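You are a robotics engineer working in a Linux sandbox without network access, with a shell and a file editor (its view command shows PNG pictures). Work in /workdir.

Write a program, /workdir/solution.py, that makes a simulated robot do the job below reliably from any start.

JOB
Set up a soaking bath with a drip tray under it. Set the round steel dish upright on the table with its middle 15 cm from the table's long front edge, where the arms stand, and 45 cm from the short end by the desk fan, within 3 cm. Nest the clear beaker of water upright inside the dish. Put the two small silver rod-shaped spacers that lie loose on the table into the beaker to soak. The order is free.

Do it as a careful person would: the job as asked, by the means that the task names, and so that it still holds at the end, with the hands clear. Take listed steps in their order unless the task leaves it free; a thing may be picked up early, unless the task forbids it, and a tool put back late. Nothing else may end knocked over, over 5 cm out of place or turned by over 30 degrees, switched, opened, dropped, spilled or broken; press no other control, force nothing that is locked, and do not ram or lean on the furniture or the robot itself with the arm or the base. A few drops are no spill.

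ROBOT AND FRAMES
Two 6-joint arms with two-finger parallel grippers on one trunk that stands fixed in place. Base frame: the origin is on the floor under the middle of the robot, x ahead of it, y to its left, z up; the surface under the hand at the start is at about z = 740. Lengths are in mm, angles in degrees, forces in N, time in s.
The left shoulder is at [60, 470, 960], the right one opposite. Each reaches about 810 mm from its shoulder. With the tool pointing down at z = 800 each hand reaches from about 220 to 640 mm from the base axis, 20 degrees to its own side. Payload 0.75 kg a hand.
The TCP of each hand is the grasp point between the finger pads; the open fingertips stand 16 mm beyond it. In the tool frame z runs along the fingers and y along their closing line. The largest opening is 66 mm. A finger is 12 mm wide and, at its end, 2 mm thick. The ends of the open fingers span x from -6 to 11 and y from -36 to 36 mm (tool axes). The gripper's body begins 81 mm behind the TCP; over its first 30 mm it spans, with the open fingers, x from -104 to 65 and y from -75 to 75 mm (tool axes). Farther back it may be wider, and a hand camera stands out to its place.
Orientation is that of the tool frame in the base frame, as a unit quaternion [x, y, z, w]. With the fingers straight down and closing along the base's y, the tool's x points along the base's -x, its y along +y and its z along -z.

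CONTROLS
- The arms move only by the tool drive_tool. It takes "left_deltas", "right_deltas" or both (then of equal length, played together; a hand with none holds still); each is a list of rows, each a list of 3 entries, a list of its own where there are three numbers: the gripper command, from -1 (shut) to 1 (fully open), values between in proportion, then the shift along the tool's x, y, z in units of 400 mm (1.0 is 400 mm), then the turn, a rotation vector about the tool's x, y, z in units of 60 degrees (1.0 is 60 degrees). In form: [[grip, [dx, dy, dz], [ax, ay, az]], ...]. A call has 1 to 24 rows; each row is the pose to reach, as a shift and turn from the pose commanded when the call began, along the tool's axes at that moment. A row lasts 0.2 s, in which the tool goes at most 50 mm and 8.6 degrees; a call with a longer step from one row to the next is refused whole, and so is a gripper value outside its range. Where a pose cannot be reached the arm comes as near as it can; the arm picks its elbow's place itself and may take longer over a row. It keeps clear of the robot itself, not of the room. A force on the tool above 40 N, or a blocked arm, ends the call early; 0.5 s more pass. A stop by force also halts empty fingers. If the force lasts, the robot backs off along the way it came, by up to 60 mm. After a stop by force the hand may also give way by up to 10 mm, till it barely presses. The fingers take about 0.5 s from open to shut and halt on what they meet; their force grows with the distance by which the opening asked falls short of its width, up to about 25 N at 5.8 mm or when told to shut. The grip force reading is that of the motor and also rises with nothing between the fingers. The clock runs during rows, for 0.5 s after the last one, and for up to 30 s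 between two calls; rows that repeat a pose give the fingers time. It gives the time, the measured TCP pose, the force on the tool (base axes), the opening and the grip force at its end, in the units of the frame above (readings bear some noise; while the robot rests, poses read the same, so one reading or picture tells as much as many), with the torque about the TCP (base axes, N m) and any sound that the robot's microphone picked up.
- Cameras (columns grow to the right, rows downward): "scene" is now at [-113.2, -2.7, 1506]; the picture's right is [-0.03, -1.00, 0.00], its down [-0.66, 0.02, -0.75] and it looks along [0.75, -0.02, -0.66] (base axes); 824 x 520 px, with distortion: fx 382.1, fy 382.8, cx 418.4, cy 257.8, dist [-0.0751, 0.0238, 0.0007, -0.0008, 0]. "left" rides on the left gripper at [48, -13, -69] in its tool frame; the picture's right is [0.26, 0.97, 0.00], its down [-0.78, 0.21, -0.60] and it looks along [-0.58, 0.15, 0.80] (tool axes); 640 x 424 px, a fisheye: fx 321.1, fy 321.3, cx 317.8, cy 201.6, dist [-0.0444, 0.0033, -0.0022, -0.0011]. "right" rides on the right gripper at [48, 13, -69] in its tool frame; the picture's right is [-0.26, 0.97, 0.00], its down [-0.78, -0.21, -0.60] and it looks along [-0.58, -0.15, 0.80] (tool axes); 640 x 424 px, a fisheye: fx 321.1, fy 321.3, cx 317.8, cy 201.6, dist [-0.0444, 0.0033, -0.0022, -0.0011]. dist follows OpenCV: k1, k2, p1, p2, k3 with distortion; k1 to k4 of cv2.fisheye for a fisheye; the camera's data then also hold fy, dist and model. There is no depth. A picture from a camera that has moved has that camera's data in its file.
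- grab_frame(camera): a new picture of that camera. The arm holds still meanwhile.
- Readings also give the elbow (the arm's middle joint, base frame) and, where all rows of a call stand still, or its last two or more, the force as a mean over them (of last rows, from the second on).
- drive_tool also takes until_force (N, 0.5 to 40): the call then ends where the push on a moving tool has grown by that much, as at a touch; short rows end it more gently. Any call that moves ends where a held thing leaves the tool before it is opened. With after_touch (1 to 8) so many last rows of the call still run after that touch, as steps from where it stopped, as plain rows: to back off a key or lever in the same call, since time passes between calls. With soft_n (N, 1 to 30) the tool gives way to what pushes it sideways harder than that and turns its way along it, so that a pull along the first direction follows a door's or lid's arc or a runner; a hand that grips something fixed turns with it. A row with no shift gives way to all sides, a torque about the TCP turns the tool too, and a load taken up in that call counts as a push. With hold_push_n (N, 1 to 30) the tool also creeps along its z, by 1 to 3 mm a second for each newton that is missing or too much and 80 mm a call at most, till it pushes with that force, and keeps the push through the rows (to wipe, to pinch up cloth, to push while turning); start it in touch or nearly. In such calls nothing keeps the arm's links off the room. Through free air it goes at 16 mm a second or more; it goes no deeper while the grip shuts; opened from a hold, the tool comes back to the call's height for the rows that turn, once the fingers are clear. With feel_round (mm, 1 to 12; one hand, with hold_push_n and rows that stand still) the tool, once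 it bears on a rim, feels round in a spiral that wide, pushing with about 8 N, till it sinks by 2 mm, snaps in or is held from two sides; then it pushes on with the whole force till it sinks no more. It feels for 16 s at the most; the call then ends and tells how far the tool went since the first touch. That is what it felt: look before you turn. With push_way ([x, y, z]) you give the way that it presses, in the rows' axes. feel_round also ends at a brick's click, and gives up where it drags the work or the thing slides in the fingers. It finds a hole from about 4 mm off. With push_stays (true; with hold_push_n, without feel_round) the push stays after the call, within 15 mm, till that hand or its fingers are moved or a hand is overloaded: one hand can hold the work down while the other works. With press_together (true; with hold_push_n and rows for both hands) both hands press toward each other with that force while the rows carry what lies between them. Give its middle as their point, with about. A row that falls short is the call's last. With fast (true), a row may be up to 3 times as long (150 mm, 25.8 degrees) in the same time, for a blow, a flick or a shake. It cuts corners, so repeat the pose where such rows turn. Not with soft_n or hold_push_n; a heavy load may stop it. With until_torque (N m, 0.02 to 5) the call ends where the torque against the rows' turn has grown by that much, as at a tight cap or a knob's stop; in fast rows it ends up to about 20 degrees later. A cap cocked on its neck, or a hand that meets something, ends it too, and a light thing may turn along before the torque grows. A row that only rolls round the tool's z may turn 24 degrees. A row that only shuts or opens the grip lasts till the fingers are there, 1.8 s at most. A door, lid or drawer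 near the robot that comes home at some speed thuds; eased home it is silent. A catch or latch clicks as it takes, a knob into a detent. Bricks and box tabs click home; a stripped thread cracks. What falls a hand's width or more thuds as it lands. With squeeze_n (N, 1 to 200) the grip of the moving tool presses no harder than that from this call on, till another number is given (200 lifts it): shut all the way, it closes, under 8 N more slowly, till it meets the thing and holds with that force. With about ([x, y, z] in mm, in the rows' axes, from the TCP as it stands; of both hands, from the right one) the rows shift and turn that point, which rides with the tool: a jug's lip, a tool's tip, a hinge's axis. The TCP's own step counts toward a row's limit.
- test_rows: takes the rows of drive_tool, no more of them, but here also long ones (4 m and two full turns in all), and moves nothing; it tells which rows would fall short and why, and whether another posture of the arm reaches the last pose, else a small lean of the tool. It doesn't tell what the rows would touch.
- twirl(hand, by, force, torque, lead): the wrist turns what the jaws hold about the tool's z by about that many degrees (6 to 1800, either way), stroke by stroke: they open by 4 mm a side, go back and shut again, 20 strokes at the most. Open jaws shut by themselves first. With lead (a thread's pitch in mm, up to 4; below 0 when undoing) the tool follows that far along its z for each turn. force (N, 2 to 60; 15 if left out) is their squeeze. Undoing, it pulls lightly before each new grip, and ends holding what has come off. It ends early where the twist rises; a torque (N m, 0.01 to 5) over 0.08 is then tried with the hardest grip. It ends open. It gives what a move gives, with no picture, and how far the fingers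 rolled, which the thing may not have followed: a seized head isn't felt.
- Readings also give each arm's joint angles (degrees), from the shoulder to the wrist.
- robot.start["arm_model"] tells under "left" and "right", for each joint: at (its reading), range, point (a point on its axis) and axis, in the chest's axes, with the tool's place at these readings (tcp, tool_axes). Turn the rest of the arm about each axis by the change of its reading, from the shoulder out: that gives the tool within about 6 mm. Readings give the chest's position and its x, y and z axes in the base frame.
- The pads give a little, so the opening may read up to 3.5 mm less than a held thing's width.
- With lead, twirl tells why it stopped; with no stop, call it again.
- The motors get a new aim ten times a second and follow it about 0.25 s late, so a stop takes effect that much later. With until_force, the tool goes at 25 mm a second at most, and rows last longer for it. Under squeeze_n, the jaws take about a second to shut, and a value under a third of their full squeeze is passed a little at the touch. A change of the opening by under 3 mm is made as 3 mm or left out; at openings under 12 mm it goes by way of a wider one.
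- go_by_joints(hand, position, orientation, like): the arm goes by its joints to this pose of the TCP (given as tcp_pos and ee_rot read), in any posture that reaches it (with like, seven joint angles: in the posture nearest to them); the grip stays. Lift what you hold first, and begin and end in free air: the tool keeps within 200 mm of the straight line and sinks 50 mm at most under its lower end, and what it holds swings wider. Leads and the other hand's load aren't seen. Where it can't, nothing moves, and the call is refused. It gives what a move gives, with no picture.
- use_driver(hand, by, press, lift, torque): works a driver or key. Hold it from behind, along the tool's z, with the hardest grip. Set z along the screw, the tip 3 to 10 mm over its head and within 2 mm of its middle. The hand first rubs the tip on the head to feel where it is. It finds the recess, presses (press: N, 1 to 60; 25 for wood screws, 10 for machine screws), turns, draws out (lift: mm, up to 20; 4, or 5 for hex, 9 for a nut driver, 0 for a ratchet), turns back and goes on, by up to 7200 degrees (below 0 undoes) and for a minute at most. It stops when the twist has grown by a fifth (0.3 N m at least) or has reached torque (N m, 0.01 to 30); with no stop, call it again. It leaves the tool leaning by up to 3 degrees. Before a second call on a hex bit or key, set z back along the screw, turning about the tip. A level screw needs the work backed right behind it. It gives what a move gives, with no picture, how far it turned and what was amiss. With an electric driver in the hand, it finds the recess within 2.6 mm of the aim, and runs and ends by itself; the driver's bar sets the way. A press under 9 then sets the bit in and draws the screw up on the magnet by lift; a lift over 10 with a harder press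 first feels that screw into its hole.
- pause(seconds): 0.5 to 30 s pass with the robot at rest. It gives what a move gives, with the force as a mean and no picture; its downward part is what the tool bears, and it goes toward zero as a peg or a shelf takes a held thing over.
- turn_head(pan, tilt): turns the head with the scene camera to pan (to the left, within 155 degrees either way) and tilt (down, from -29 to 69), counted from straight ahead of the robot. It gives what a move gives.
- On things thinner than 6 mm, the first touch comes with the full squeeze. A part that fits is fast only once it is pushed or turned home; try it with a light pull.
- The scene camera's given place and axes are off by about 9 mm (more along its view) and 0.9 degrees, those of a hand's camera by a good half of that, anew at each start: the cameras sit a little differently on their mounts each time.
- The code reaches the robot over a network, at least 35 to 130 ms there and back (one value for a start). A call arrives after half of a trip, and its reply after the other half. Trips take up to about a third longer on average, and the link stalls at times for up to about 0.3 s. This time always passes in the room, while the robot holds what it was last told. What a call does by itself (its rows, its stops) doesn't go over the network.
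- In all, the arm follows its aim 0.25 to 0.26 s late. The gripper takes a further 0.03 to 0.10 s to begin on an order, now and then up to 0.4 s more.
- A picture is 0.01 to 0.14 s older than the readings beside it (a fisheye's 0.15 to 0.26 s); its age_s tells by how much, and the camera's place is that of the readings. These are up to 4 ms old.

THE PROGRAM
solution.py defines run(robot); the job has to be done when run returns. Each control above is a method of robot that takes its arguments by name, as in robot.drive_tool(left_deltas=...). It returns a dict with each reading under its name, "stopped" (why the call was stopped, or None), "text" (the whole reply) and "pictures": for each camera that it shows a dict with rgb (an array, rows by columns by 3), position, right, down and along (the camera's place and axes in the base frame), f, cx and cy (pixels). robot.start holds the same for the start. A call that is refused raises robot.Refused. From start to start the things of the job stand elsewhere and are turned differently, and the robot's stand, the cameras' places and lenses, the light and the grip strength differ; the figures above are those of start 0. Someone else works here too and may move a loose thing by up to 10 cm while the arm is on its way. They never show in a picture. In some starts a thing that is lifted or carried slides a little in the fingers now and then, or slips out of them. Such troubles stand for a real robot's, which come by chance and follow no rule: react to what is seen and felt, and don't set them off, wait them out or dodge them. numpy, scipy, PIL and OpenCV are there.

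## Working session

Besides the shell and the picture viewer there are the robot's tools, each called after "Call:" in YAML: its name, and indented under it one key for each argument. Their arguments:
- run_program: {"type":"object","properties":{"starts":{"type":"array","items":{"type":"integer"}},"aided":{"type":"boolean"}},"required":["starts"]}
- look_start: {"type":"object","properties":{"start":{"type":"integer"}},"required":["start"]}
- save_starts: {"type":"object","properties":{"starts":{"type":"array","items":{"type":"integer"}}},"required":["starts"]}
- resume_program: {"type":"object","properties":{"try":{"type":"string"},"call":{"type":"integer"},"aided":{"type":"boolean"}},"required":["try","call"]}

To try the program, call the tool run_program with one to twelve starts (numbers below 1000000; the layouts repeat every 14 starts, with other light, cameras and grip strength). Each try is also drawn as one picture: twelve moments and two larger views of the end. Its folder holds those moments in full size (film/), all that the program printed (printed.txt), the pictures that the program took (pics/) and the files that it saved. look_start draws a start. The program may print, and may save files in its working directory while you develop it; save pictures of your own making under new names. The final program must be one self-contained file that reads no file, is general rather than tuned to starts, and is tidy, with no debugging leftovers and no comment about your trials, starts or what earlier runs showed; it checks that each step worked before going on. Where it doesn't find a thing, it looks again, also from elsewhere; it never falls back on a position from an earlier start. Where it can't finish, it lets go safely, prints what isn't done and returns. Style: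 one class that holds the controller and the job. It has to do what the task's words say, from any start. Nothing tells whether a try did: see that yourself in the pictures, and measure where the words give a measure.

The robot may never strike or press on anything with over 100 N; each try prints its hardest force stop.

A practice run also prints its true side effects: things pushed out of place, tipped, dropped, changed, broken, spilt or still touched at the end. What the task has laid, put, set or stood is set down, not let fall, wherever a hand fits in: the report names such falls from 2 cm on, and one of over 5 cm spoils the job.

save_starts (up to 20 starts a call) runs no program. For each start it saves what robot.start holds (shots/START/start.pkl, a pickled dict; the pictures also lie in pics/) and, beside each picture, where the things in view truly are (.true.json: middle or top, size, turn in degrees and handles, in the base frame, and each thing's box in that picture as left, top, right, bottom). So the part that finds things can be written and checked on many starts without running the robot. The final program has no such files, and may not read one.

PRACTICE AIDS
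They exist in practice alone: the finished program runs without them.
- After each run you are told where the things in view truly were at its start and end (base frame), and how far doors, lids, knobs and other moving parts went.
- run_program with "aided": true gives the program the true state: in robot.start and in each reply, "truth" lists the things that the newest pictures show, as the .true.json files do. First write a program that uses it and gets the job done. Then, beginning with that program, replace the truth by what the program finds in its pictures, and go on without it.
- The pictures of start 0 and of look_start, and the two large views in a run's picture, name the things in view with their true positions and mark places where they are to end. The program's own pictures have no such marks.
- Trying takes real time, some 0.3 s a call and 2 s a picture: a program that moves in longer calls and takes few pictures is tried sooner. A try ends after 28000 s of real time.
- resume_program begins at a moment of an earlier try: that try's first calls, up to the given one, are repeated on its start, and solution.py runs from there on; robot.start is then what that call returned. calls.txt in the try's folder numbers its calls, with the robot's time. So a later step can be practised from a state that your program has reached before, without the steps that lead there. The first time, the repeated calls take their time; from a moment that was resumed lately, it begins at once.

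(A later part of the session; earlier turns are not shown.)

View /workdir/v/a.png

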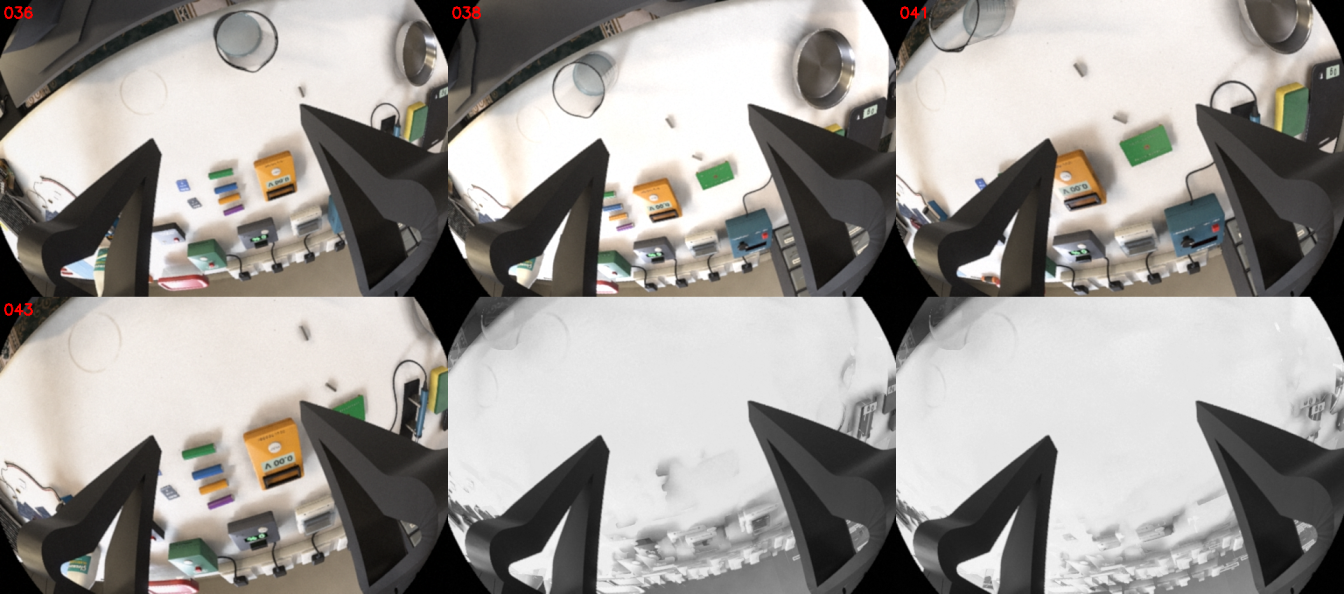

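```bash
cd /workdir && wc -l src/*.py && cat src/a_head.py src/b_geom.py src/c_calib.py
```

```text
   54 src/a_head.py
  102 src/b_geom.py
   97 src/c_calib.py
  233 src/d_see.py
  205 src/e_ctrl.py
  139 src/f_look.py
  339 src/g_job.py
    2 src/z_run.py
 1171 total
"""Set up a soaking bath: dish at its place, beaker in the dish, two spacers in the beaker.

Lengths are in mm and angles in degrees. Each arm first calibrates its wrist and its camera from
a few pictures; every grasp and every release is then aimed with that arm's own camera.
"""
from types import SimpleNamespace

import cv2
import numpy as np
from scipy import ndimage, signal
from scipy.optimize import least_squares
from scipy.spatial.transform import Rotation

# The job.
FROM_FRONT, FROM_END = 150.0, 450.0
CLOSE, NEAR_ENOUGH = 10.0, 18.0              # how near a place is aimed for, and how near will do
SPACER_COUNT = 2
TABLE_Z = 740.0

# The things. A vessel is pinched by its wall, `pinch` from its axis and `depth` under its rim; it is
# seen best at `sight` in tool axes.
DISH = SimpleNamespace(name="dish", hand="left", radius=74.5, height=42.0, floor=14.0, clear=False,
                       pinch=69.0, depth=9.0, flare=16.0, sight=(-30.0, 0.0, 195.0))
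BEAKER = SimpleNamespace(name="beaker", hand="right", radius=34.7, height=95.0, clear=True,
                         pinch=34.0, depth=16.0, flare=0.0, sight=(8.0, 0.0, 110.0))
WALL_WIDTH = 5.0                             # of either vessel, at the most
SPACER_LENGTH, SPACER_WIDTH = 20.0, 5.5
RELEASE_DEPTH = 30.0                         # this far into the beaker the fingers still have room to open

# The robot.
SIDE = {"left": 1.0, "right": -1.0}
JOINTS = [0, 1, 3, 4, 5, 6]
FULL_GAP = 66.0
TIP = 16.0                                   # the fingertips stand this far beyond the TCP
APEX = np.array([9.5, 1.0, TIP])             # fingertip corner next to the camera; y from the pad
PAD = np.array([3.0, 0.0, TIP])              # middle of the fingertips
FINGER = [(TIP, -1.0, 10.0, 2.0), (-44.0, -21.0, 27.0, 25.0),    # sections: z, from x, to x, thickness
          (-62.0, -27.0, 32.0, 27.0), (-81.0, -24.0, 26.0, 24.0)]
SPACER_GAP, WALL_GAP = 24.0, 32.0            # openings with which the fingers come to a grasp
SPACER_HOLDS = [(False, SPACER_GAP, 0.0), (True, 31.0, 0.0),     # whether by its ends, the opening,
                (False, 18.0, 3.0), (False, 18.0, -3.0)]         # and a shift along the closing line
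GENTLE, FIRM = 9.0, 200.0                    # squeeze in newtons; a spacer is carried gently
LIFT, OVER_DISH = 22.0, DISH.height + 28.0   # a vessel is carried this high: over the table, over the dish
EMPTY_GAP = 1.2                              # shut fingers read more than this with anything between them
SURVEY_SIGHT = (-25.0, 0.0, 240.0)           # where a spot of the table is, in tool axes, for an overview
COLUMNS = {"left": (110.0, 310.0), "right": (-110.0, -310.0)}            # y of the overviews
WIDE_COLUMNS = {"left": (220.0, -20.0), "right": (-480.0, -210.0, 10.0)}
SAFE_Z = TABLE_Z + 150.0                     # from here up the hand passes over everything
LEAD_UP = np.array([0.15, 0.45, 0.40, 0.0, 0.0, 0.2])        # command ahead of a rising joint
LEAD_DOWN = np.array([-0.15, -1.30, -0.35, 0.0, -0.3, -0.2])  # and of a falling one
ELBOW_LEAST = 34.0                           # a straighter elbow is too near its singularity
UP = np.array([0.0, 0.0, 1.0])


# ---------------------------------------------------------------- geometry

def turn(degrees):
    """Rotation matrix of a rotation vector given in degrees."""
    return cv2.Rodrigues(np.radians(np.asarray(degrees, float)))[0]


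def turn_of(matrix):
    return np.degrees(Rotation.from_matrix(matrix).as_rotvec())


def heading(degrees):
    return np.array([np.cos(np.radians(degrees)), np.sin(np.radians(degrees)), 0.0])


def bearing(vector):
    return float(np.degrees(np.arctan2(vector[1], vector[0])))


def wrapped(degrees, period=360.0):
    return (degrees + period / 2) % period - period / 2


def apart(a, b):
    """Distance as seen from above."""
    return float(np.hypot(a[0] - b[0], a[1] - b[1]))


def off_path(point, start, end):
    """Distance from a straight path, as seen from above."""
    way = (end - start)[:2]
    return apart(point, start[:2] + way * np.clip((point - start)[:2] @ way / (way @ way + 1e-9), 0.0, 1.0))


def at_height(point, z):
    return np.array([point[0], point[1], z], float)


def pointing(yaw=0.0, lean=0.0, toward=0.0):
    """Tool axes: fingers down, the camera facing `yaw`, the tips swung out by `lean` `toward`."""
    return turn(heading(toward - 90.0) * lean) @ turn(UP * yaw) @ np.diag([-1.0, 1.0, -1.0])


def circle(centre, radius, count=72):
    angles = np.linspace(0, 2 * np.pi, count, endpoint=False)
    return centre + radius * np.stack([np.cos(angles), np.sin(angles), 0 * angles], -1)


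def forward(arm, joints):
    """TCP, tool axes, joint axes and joint points that the motors would read at these joints."""
    rot, shift, axes, points = np.eye(3), np.zeros(3), [], []
    for axis, point, angle in zip(arm.axes, arm.points, joints - arm.zero):
        axes.append(rot @ axis)
        points.append(rot @ point + shift)
        step = turn(axis * angle)
        shift = shift + rot @ (point - step @ point)
        rot = rot @ step
    return rot @ arm.tcp + shift, rot @ arm.tool, np.array(axes), np.array(points)


def inverse(arm, pos, rot, joints, twist=(0.0, 0.0, 0.0)):
    """Joints near the given ones for a pose, with the wrist joints off by `twist`; else None."""
    joints = np.array(joints, float)
    for _ in range(40):
        tcp, tool, axes, points = forward(arm, joints)
        miss = np.r_[pos - tcp, 3.0 * turn_of(rot @ (turn(twist @ axes[3:]) @ tool).T)]
        if np.abs(miss).max() < 0.02:
            return joints
        jacobian = np.r_[np.radians(np.cross(axes, tcp - points)).T, 3.0 * axes.T]
        step = np.linalg.solve(jacobian.T @ jacobian + 1e-3 * np.eye(6), jacobian.T @ miss)
        joints += step * min(1.0, 25.0 / np.abs(step).max())
    return None


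def project(view, points):
    """Pixels, in a hand camera's fisheye picture, of points in the base frame."""
    x, y, z = np.moveaxis((np.asarray(points, float) - view.pos) @ view.axes, -1, 0)
    radial = np.hypot(x, y) + 1e-9
    angle = np.arctan2(radial, z)
    scale = angle * np.polyval(np.r_[view.dist[::-1], 1.0], np.minimum(angle, 1.5) ** 2) / radial
    return np.stack([x * scale, y * scale], -1) * view.matrix.diagonal()[:2] + view.matrix[:2, 2]


def rays(view, pixels):
    """Unit directions, in the base frame, of pixels."""
    flat = cv2.fisheye.undistortPoints(np.asarray(pixels, float).reshape(-1, 1, 2), view.matrix, view.dist)[:, 0]
    out = np.c_[flat, np.ones(len(flat))] @ view.axes.T
    return out / np.linalg.norm(out, axis=1, keepdims=True)


def sample(view, image, points):
    """Values of an image of this view at a two-dimensional array of points."""
    pixels = project(view, points).astype(np.float32)
    return cv2.remap(image, pixels[..., 0], pixels[..., 1], cv2.INTER_LINEAR)


def grid(low, high, z, step):
    """Points of a level rectangle, with x along the first index and y along the second."""
    x, y = np.meshgrid(np.arange(low[0], high[0], step), np.arange(low[1], high[1], step), indexing="ij")
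    return np.stack([x, y, np.full_like(x, z, dtype=float)], -1)


# ---------------------------------------------------------------- self-calibration

def matched_rays(views):
    """For each pair of views, the rays to the features of the room that both show."""
    sift, matcher, found, pairs = cv2.SIFT_create(1500, contrastThreshold=0.02), cv2.BFMatcher(), [], []
    for view in views:
        keys, marks = sift.detectAndCompute(view.grey.astype(np.uint8), (view.clear > 0.5).astype(np.uint8))
        found.append((np.array([key.pt for key in keys]) - 0.25, marks))
    for i, (spots_i, marks_i) in enumerate(found):
        for j, (spots_j, marks_j) in enumerate(found[:i]):
            if min(len(spots_i), len(spots_j)) < 10:
                continue
            good = [(a.queryIdx, a.trainIdx) for a, b in matcher.knnMatch(marks_i, marks_j, k=2)
                    if a.distance < 0.72 * b.distance
                    and np.linalg.norm(spots_i[a.queryIdx] - spots_j[a.trainIdx]) > 6]
            if len(good) >= 12:
                first, second = np.array(good).T
                pairs.append((i, j, rays(views[i], spots_i[first]), rays(views[j], spots_j[second])))
    return pairs


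def wrist_twist(views):
    """The wrist joints' remaining offsets, from how the room shifts as the hand moves; or None."""
    pairs = matched_rays(views)

    def misses(x):
        slack = x[3:].reshape(-1, 6)
        turns = [turn(x[:3] @ view.wrist + 0.2 * s[:3]) for view, s in zip(views, slack)]
        places = [view.tcp + t @ (view.pos - view.tcp) + 0.7 * s[3:] for view, t, s in zip(views, turns, slack)]
        out = []
        for i, j, first, second in pairs:
            normal = np.cross(places[i] - places[j], first @ turns[i].T)
            normal /= np.linalg.norm(normal, axis=1, keepdims=True)
            out.append((normal * (second @ turns[j].T)).sum(1) / 0.002)
        return np.concatenate(out)

    if len(pairs) < 3:
        return None
    x = np.zeros(3 + 6 * len(views))
    prior = np.r_[np.full(3, 1 / 6.0), np.ones(len(x) - 3)]
    for reach in (25.0, 16.0, 10.0, 6.0, 4.0, 2.5, 1.7, 1.2, 1.2, 1.2, 1.2, 1.2):
        weights = 1.2 / (reach + misses(x) ** 2 / reach)
        x = least_squares(lambda y: np.r_[weights * misses(y), prior * y], x, max_nfev=6).x
    return x[:3] if (np.abs(misses(x)) < 1.5).sum() >= 60 and np.abs(x[3:]).max() < 3.0 else None


def mount_shift(views):
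    """How far the camera sits from its given place, in tool axes, from the fingertips; or None."""
    view = views[-1]
    brightest = np.max([v.grey / np.percentile(v.grey, 90) for v in views], 0).astype(np.float32)
    apexes = [APEX * [1, side, 1] + [0, side * view.gap / 2, 0] for side in (-1, 1)]

    def pixels(points):
        return project(view, view.tcp + np.asarray(points) @ view.tool.T)

    seen = []
    for apex in apexes:
        expected, ahead, behind = pixels([apex, apex + UP, apex * [1, 1.012, 1]])
        corner = np.round(expected).astype(int) - 50
        patch = cv2.resize(brightest[corner[1]:corner[1] + 100, corner[0]:corner[0] + 100], None, fx=3, fy=3)
        dark = ndimage.binary_opening(patch < np.percentile(patch, [8, 85]).mean(), np.ones((3, 3)))
        labels, count = ndimage.label(dark)
        if count == 0:
            return None
        spots = np.argwhere(labels == np.bincount(labels[dark]).argmax())[:, ::-1]
        seen.append(corner + (spots[np.argmax(spots @ (ahead - behind))] + 0.5) / 3 - 0.5)
    fit = least_squares(lambda shift: (pixels(apexes - shift) - seen).ravel(), np.zeros(3))
    return fit.x if np.abs(fit.fun).max() < 2.0 and np.linalg.norm(fit.x) < 30.0 else None


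def finger_points(side, gap):
    """Points along the edges of one finger, in tool axes."""
    corners = np.array([[[x, side * (gap / 2 + y), z] for x in (back, front) for y in (0.0, thick)]
                        for z, back, front, thick in FINGER])
    return np.concatenate([np.linspace(a, b, 7).reshape(-1, 3) for a, b in zip(corners, corners[1:])])


def room(pos, rot, gap, rims):
    """How far fingers, camera and gripper keep from these vessels as the hand comes straight to a pose."""
    body, camera = grid((-104, -75), (66, 76), -81.0, 18.7), grid((28, -35), (69, 36), -55.0, 10.0)
    hand = np.r_[finger_points(-1, gap), finger_points(1, gap), body.reshape(-1, 3), camera.reshape(-1, 3)]
    points = np.concatenate([pos + (hand - back * UP) @ rot.T for back in (0, 30, 60, 90)])
    return min((np.maximum(np.linalg.norm(points[:, :2] - rims[vessel.name][:2], axis=1) - vessel.radius,
                           points[:, 2] - rims[vessel.name][2]).min()
                for vessel in (DISH, BEAKER) if vessel.name in rims), default=np.inf)


def clear_of_fingers(view):
    """Mask of the part of a hand camera's picture that shows the room."""
    rows, columns = np.indices(view.grey.shape)
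    clear = (np.hypot(columns - view.matrix[0, 2], rows - view.matrix[1, 2]) < 312).astype(np.uint8)
    for side in (-1, 1):
        outline = project(view, view.tcp + finger_points(side, view.gap) @ view.tool.T)
        cv2.fillConvexPoly(clear, cv2.convexHull(np.round(outline).astype(np.int32)), 0)
    return cv2.erode(clear, np.ones((7, 7), np.uint8), borderValue=0).astype(np.float32)
```

```bash
cd /workdir && cat src/e_ctrl.py src/f_look.py
```

```text
class SoakingBath:
    """The controller of both arms and the job."""

    def __init__(self, robot):
        self.robot = robot
        self.reading = dict(robot.start)
        self.arms = {hand: self.new_arm(hand) for hand in SIDE}
        self.corner = None          # the table's front corner by the fan
        self.goal = None            # where the dish's middle is to be
        self.rims = {}              # middle of each vessel's rim, as last seen
        self.missed = {DISH.name: [], BEAKER.name: []}   # where a close look did not show them
        self.spacers = []           # the loose spacers, as last seen
        self.overview = []          # the last pictures of the table around them
        self.soaking = 0            # how many spacers lie in the beaker
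        self.held = None            # what is held, by which hand, and the pose in which it was taken

    # ------------------------------------------------------------ controller

    def new_arm(self, hand):
        model = self.reading["arm_model"][hand]
        chest, origin = np.array(self.reading["chest axes"]).T, np.array(self.reading["chest position"])
        axes = np.array(model["axis"])[JOINTS] @ chest.T
        return SimpleNamespace(
            axes=axes / np.linalg.norm(axes, axis=1, keepdims=True),
            points=np.array(model["point"])[JOINTS] @ chest.T + origin,
            zero=np.array(model["at"])[JOINTS], limits=np.array(model["range"])[JOINTS],
            tcp=chest @ model["tcp"] + origin,
            tool=Rotation.from_matrix(chest @ np.array(model["tool_axes"]).T).as_matrix(),
            command=self.read_pose(hand), grip=1.0, squeeze=FIRM, leads={1: LEAD_UP.copy(), -1: LEAD_DOWN.copy()},
            calibrated=False, twist=np.zeros(3), mount=np.zeros(3), table_z=TABLE_Z)

    def read_pose(self, hand):
        return (np.array(self.reading[hand + "_tcp_pos"], float),
                Rotation.from_quat(self.reading[hand + "_ee_rot"]).as_matrix())

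    def joints(self, hand):
        rounded = np.array(self.reading[hand + "_joint angles"], float)[JOINTS]
        exact = inverse(self.arms[hand], *self.read_pose(hand), rounded)
        return rounded if exact is None else exact

    def pose(self, hand):
        """The TCP and the tool's true axes."""
        arm = self.arms[hand]
        pos, rot = self.read_pose(hand)
        return pos, turn(arm.twist @ forward(arm, self.joints(hand))[2][3:]) @ rot

    def gap(self, hand):
        return self.reading[hand + "_finger_gap"]

    def posture(self, hand, pos, rot):
        """The joints for a pose that the arm reaches at ease, else None."""
        arm = self.arms[hand]
        wrist = pos - rot[:, 2] * np.linalg.norm(arm.tcp - arm.points[4])
        links = np.linalg.norm(np.diff(arm.points[[1, 2, 4]], axis=0), axis=1).sum()
        if np.linalg.norm(wrist - arm.points[1]) > links:
            return None
        joints = inverse(arm, pos, rot, arm.zero, arm.twist)
        if joints is None:
            return None
        joints = wrapped(joints)
        within = (joints > arm.limits[:, 0] + 5).all() and (joints < arm.limits[:, 1] - 5).all()
        return joints if within and joints[2] > ELBOW_LEAST and abs(joints[3]) < 70 else None

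    def lead(self, hand):
        """How far each joint's command leads it now, as far as its friction accounts for that."""
        arm, joints = self.arms[hand], self.joints(hand)
        commanded = inverse(arm, *arm.command, joints)
        return np.clip(0.0 if commanded is None else commanded - joints, *np.sort([arm.leads[-1], arm.leads[1]], 0))

    def drive(self, hand, aims):
        """Play commanded poses, split where a step is too long. False if the robot cut them short."""
        arm = self.arms[hand]
        steps, (pos, rot) = [], arm.command
        for next_pos, next_rot in aims:
            swing = turn_of(next_rot @ rot.T)
            parts = int(max(np.linalg.norm(next_pos - pos) / 48.0, np.linalg.norm(swing) / 8.3)) + 1
            steps += [(pos + (next_pos - pos) * k / parts, turn(swing * k / parts) @ rot) for k in range(1, parts + 1)]
            pos, rot = next_pos, next_rot
        for first in range(0, len(steps), 24):
            part, (pos, rot) = steps[first:first + 24], arm.command
            rows = [[arm.grip, (rot.T @ (p - pos) / 400.0).tolist(), (turn_of(rot.T @ r) / 60.0).tolist()]
                    for p, r in part]
            try:
                reply = self.robot.drive_tool(**{hand + "_deltas": rows}, squeeze_n=arm.squeeze)
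            except self.robot.Refused as refusal:
                raise RuntimeError(f"a move was refused: {refusal}") from None
            self.reading.update(reply)
            arm.command = part[-1]
            if reply["stopped"] or "out of reach" in reply["text"]:
                arm.command = self.read_pose(hand)
                return False
        return True

    def move(self, hand, pos, rot=None, speed=200.0, gap=None, free=True):
        """Take the TCP straight to a pose, with each joint's command leading it by its friction.

        The leads are learnt from moves that are `free` of touch.
        """
        arm = self.arms[hand]
        start, start_rot = self.pose(hand)
        joints = self.joints(hand)
        pos, rot = np.asarray(pos, float), start_rot if rot is None else rot
        goal = self.posture(hand, pos, rot)
        tool_turn = turn_of(rot @ start_rot.T) @ UP
        if goal is not None:
            by_joints = (goal - joints) @ (forward(arm, joints)[2] @ UP * [1, 0, 0, 0, 0, 1])
            tool_turn += 360.0 * round((by_joints - tool_turn) / 360.0)
        rest = turn_of(rot @ (turn(UP * tool_turn) @ start_rot).T)
        swing = np.hypot(tool_turn, np.linalg.norm(rest))
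        seconds = max(np.linalg.norm(pos - start) / speed, swing / min(30.0, speed / 3))
        count = int(seconds / 0.2 * 1.3) + 2
        pace = np.minimum(1.0, np.minimum(np.arange(1, count + 1), np.arange(count, 0, -1)) / max(1.0, count / 4))
        lead, run, aims = self.lead(hand), np.zeros(6), []
        for share in np.cumsum(pace) / pace.sum():
            waypoint = start + (pos - start) * share, turn(rest * share) @ turn(UP * tool_turn * share) @ start_rot
            following = inverse(arm, *waypoint, joints, arm.twist)
            if following is None:
                raise RuntimeError(f"the {hand} arm does not reach {np.round(pos)}")
            step, joints = following - joints, following
            run = np.where(step * run < 0, step, run + step)
            lead = np.where(np.abs(run) < 0.04, lead, np.where(run > 0, arm.leads[1], arm.leads[-1]))
            aims.append(forward(arm, joints + lead)[:2])
        if gap is not None:
            arm.grip = 2.0 * gap / FULL_GAP - 1.0
        if not self.drive(hand, aims + aims[-1:]):
            raise RuntimeError(self.reading["stopped"] or f"the {hand} arm fell short")
        if free:
            short = np.clip(joints - self.joints(hand), -0.6, 0.6)
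            for way, leads in arm.leads.items():
                leads += 0.6 * short * (way * run > 0.4)

    def settle(self, hand, pos, rot=None, speed=200.0, gap=None, within=1.5):
        """Move, and correct what the soft joints leave."""
        rot = self.pose(hand)[1] if rot is None else rot
        for _ in range(3):
            self.move(hand, pos, rot, speed, gap)
            if np.abs(self.pose(hand)[0] - pos).max() < within:
                break

    def set_gap(self, hand, gap):
        arm = self.arms[hand]
        arm.grip = 2.0 * gap / FULL_GAP - 1.0
        if not any(self.drive(hand, [arm.command] * 3) for _ in range(3)) or self.gap(hand) < gap - 5.0:
            raise RuntimeError(f"the {hand} fingers did not move freely")

    def look(self, hand):
        """A new picture of a hand's camera, with that camera's calibrated pose."""
        arm, picture = self.arms[hand], self.robot.grab_frame(camera=hand)["pictures"][hand]
        rgb, (tcp, tool) = picture["rgb"].astype(np.float32), self.pose(hand)
        wrist = forward(arm, self.joints(hand))[2][3:]
        correction = turn(arm.twist @ wrist)
        axes = Rotation.from_matrix(np.array([picture[name] for name in ("right", "down", "along")]).T).as_matrix()
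        view = SimpleNamespace(
            rgb=rgb, grey=rgb.mean(2), tcp=tcp, tool=tool, wrist=wrist, gap=self.gap(hand), table_z=arm.table_z,
            pos=tcp + correction @ (picture["position"] - tcp) + tool @ arm.mount, axes=correction @ axes,
            matrix=np.array([[picture["f"], 0, picture["cx"]], [0, picture["fy"], picture["cy"]], [0, 0, 1.0]]),
            dist=np.array(picture["dist"], float))
        view.clear = clear_of_fingers(view)
        view.table_rgb = np.percentile(rgb[view.clear > 0.5], 75, axis=0)
        return view

    def rise(self, hand, z=SAFE_Z):
        """Draw the hand back along its fingers till it is this high."""
        pos, rot = self.pose(hand)
        if pos[2] < z - 8:
            back = pos + rot[:, 2] * (z - pos[2]) / rot[2, 2]
            self.move(hand, back, speed=120.0)

    def travel(self, hand, pos, rot, gap=None, speed=200.0):
        """Go to a pose high over the table, without sweeping anything on the way."""
        self.rise(hand, min(SAFE_Z, pos[2]))
        self.move(hand, pos, rot, speed, gap)

    def touch_down(self, hand, pos, rot, press=0.0):
        """Lower the hand toward this pose in steps, till it or its load rests on something, and ease off.

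        The command is left `press` mm below where it rests.
        """
        for height in (22.0, 16.0, 10.0, 4.0, 0.0, -4.0, -8.0, -12.0, -16.0):
            before, aim = self.pose(hand)[0][2], pos + height * UP
            if height <= 0 or before > aim[2] + 3.0:
                self.move(hand, aim, rot, speed=70.0 if height > 20 else 40.0, free=False)
                z = self.pose(hand)[0][2]
                if before - z < 1.2 and z > aim[2] + 3.5:
                    break
        pos, rot = forward(self.arms[hand], self.joints(hand) + self.lead(hand))[:2]
        self.drive(hand, [(pos - press * UP, rot)] * 2)

    def park(self, hand):
        self.travel(hand, np.array([250.0, SIDE[hand] * 330.0, TABLE_Z + 260]), pointing(), FULL_GAP)

    def calibrate(self, hand):
        """Find the wrist's offsets and the camera's place from pictures along a short tour."""
        arm, views = self.arms[hand], []
        tour = [(260, 300, 270), (260, 140, 270), (370, 130, 210), (360, 290, 200), (230, 220, 200), (310, 60, 240)]
        for count, (x, y, height) in enumerate(tour, 1):
            self.move(hand, [x, SIDE[hand] * y, TABLE_Z + height], pointing(), gap=FULL_GAP)
            views.append(self.look(hand))
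            if count >= 4:
                twist, mount = wrist_twist(views), mount_shift(views)
                if twist is not None and mount is not None:
                    arm.calibrated, arm.twist, arm.mount = True, twist, mount
                    return
        raise RuntimeError(f"the {hand} hand's camera could not be calibrated")

    # ------------------------------------------------------------ looking

    def look_at(self, hand, point, sight=SURVEY_SIGHT, yaw=0.0):
        """A picture with the point at `sight` in tool axes, the tool leaning as far as reach demands."""
        outward = bearing(point - self.arms[hand].points[1])
        for lean in (0.0, 8.0, 16.0, 24.0, 32.0):
            rot = pointing(yaw, lean, outward)
            if self.posture(hand, point - rot @ sight, rot) is not None:
                self.travel(hand, point - rot @ sight, rot, None if self.held else FULL_GAP)
                return self.look(hand)
        return None

    def survey(self, hand, wide=False):
        """Pictures of this hand's side of the table, one after the other; `wide` ones from other places."""
        first = 200.0 if self.corner is None else self.corner[0] + 50.0
        columns = WIDE_COLUMNS[hand] if wide else COLUMNS[hand]
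        for count, y in enumerate(columns):
            for x in (0.0, 100.0, 200.0)[::-1 if count % 2 else 1]:
                spot = np.array([first + x + 30.0 * wide, y, TABLE_Z])
                view = self.look_at(hand, spot, yaw=-30.0 * SIDE[hand] * wide)
                if view is not None:
                    yield view

    def strip(self, centre=None, reach=150.0):
        """The rectangle of the table in which the loose things can be, or its part around a point."""
        low, high = self.corner[:2] - [0.0, 1050.0], self.corner[:2] + [340.0, -10.0]
        if centre is None:
            return low, high
        centre = np.clip(centre[:2], low, high)
        return np.maximum(low, centre - reach), np.minimum(high, centre + reach)

    def measure_edge(self, views, inside, outward, span, yaw):
        """Find a table's edge in these pictures, then measure it from nearly above, as it is rounded."""
        rough = find_edge(views, inside, outward, span)
        view = rough and self.look_at("left", rough[0] - 40.0 * rough[1], yaw=yaw)
        edge = view and find_edge([view], rough[0] - 40.0 * rough[1], outward, 80.0)
        return edge if edge and apart(edge[0], rough[0]) < 30 else None

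    def find_table(self):
        """Measure the table's front edge and its end by the fan, and from them the dish's place."""
        views = []
        for wide in (False, True):
            views += self.survey("left", wide)
            front = self.measure_edge(views, np.array([430.0, 20.0, TABLE_Z]), 180.0, 200.0, -90.0)
            end = front and self.measure_edge(views, np.array([front[0][0] + 140.0, 180.0, TABLE_Z]), 90.0, 80.0, 0.0)
            if end:
                normals, offsets = np.array([front[1], end[1]])[:, :2], np.array([front[0] @ front[1], end[0] @ end[1]])
                self.corner = np.array([front[0][0], end[0][1], TABLE_Z])
                self.goal = np.append(np.linalg.solve(normals, offsets - [FROM_FRONT, FROM_END]), TABLE_Z)
                self.note_rim(DISH, views)
                return
        raise RuntimeError("the table's edges were not found")

    def note_rim(self, vessel, views):
        """Remember where these pictures show a vessel best."""
        rims = [rim for rim in (find_rim(view, vessel, *self.strip()) for view in views) if rim]
        if rims:
            self.rims[vessel.name] = max(rims, key=lambda rim: rim.support).level

    def places_to_look(self, vessel, hand):
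        """Where a vessel was, and then where new pictures show something like it."""
        if vessel.name in self.rims:
            yield self.rims[vessel.name]
        for wide in (False, True):
            for view in self.survey(hand, wide):
                rim = find_rim(view, vessel, *self.strip())
                if rim:
                    yield rim.level

    def inspect(self, vessel, hand=None):
        """Measure a vessel's rim from above, seeking it if it is not where it was."""
        hand = hand or vessel.hand
        for guess in self.places_to_look(vessel, hand):
            for _ in range(3):
                view = self.look_at(hand, guess, vessel.sight)
                rim = view and find_rim(view, vessel, *self.strip(guess))
                if not rim:
                    break
                if apart(rim.centre, guess) < 15 and is_rim(vessel, rim, 0.5):
                    self.rims[vessel.name] = rim.centre
                    return rim
                guess = rim.level
        raise RuntimeError(f"the {vessel.name} was not found")

    def confirm(self, vessel, hand):
        """Look from where the hand is: measure a vessel's rim anew, if it still stands where it did.

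        A vessel that was found again at the very place where such a look had missed it is just hard to see there.
        """
        known = self.rims[vessel.name]
        rim = fit_rim(self.look(hand), vessel, known)
        if is_rim(vessel, rim, 0.2 if vessel.clear else 0.12):
            return rim
        if any(apart(known, place) < 8 for place in self.missed[vessel.name]):
            return SimpleNamespace(centre=known, level=known)
        self.missed[vessel.name].append(known)
        raise RuntimeError(f"the {vessel.name} is no longer seen where it was")

    def hidden(self, view, point):
        """Whether a vessel is in the line of sight to a point on the table, or its rim nearly so."""
        for vessel in (DISH, BEAKER):
            if vessel.name in self.rims:
                rim = self.rims[vessel.name]
                passing = crossing(view, point, rim[2])
                if off_path(rim, point, passing) < vessel.radius or apart(rim, passing) < vessel.radius + 6:
                    return True
        return False

    def find_spacers(self, wide):
        """Look over the table for the beaker and for the spacers that are still to soak, the clearest first."""
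        self.overview = list(self.survey("right"))
        if wide:
            self.overview += self.survey("right", wide=True)
        if BEAKER.name not in self.rims:
            self.note_rim(BEAKER, self.overview)
        groups = []
        for view in self.overview:
            for rod in find_rods(view, *self.strip()):
                if not self.hidden(view, rod.centre) and self.spacer_grasp(rod, {}) is not None:
                    group = next((group for group in groups if apart(group[0].centre, rod.centre) < 14), None)
                    if group is None:
                        groups.append([rod])
                    else:
                        group.append(rod)
        groups.sort(key=lambda group: -sum(rod.sharpness for rod in group))
        self.spacers = [max(group, key=lambda rod: rod.sharpness) for group in groups[:SPACER_COUNT - self.soaking]]

    def spacer_near(self, rod, reach):
        """Look from where the hand is, and measure a spacer anew."""
        view = self.look("right")
        seen = min(find_rods(view, *self.strip(rod.centre, reach)), default=None,
                   key=lambda other: apart(other.centre, rod.centre))
        if seen is None or apart(seen.centre, rod.centre) > reach:
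            seen = fit_rod(view, at_height(rod.centre, view.table_z + SPACER_WIDTH / 2))
        if seen.sharpness < 0.45 * max(1.0, rod.sharpness) or abs(wrapped(seen.yaw - rod.yaw, 180.0)) > 25:
            raise RuntimeError("the spacer is no longer where it was")
        seen.around = things_around(view, seen)
        return seen
```

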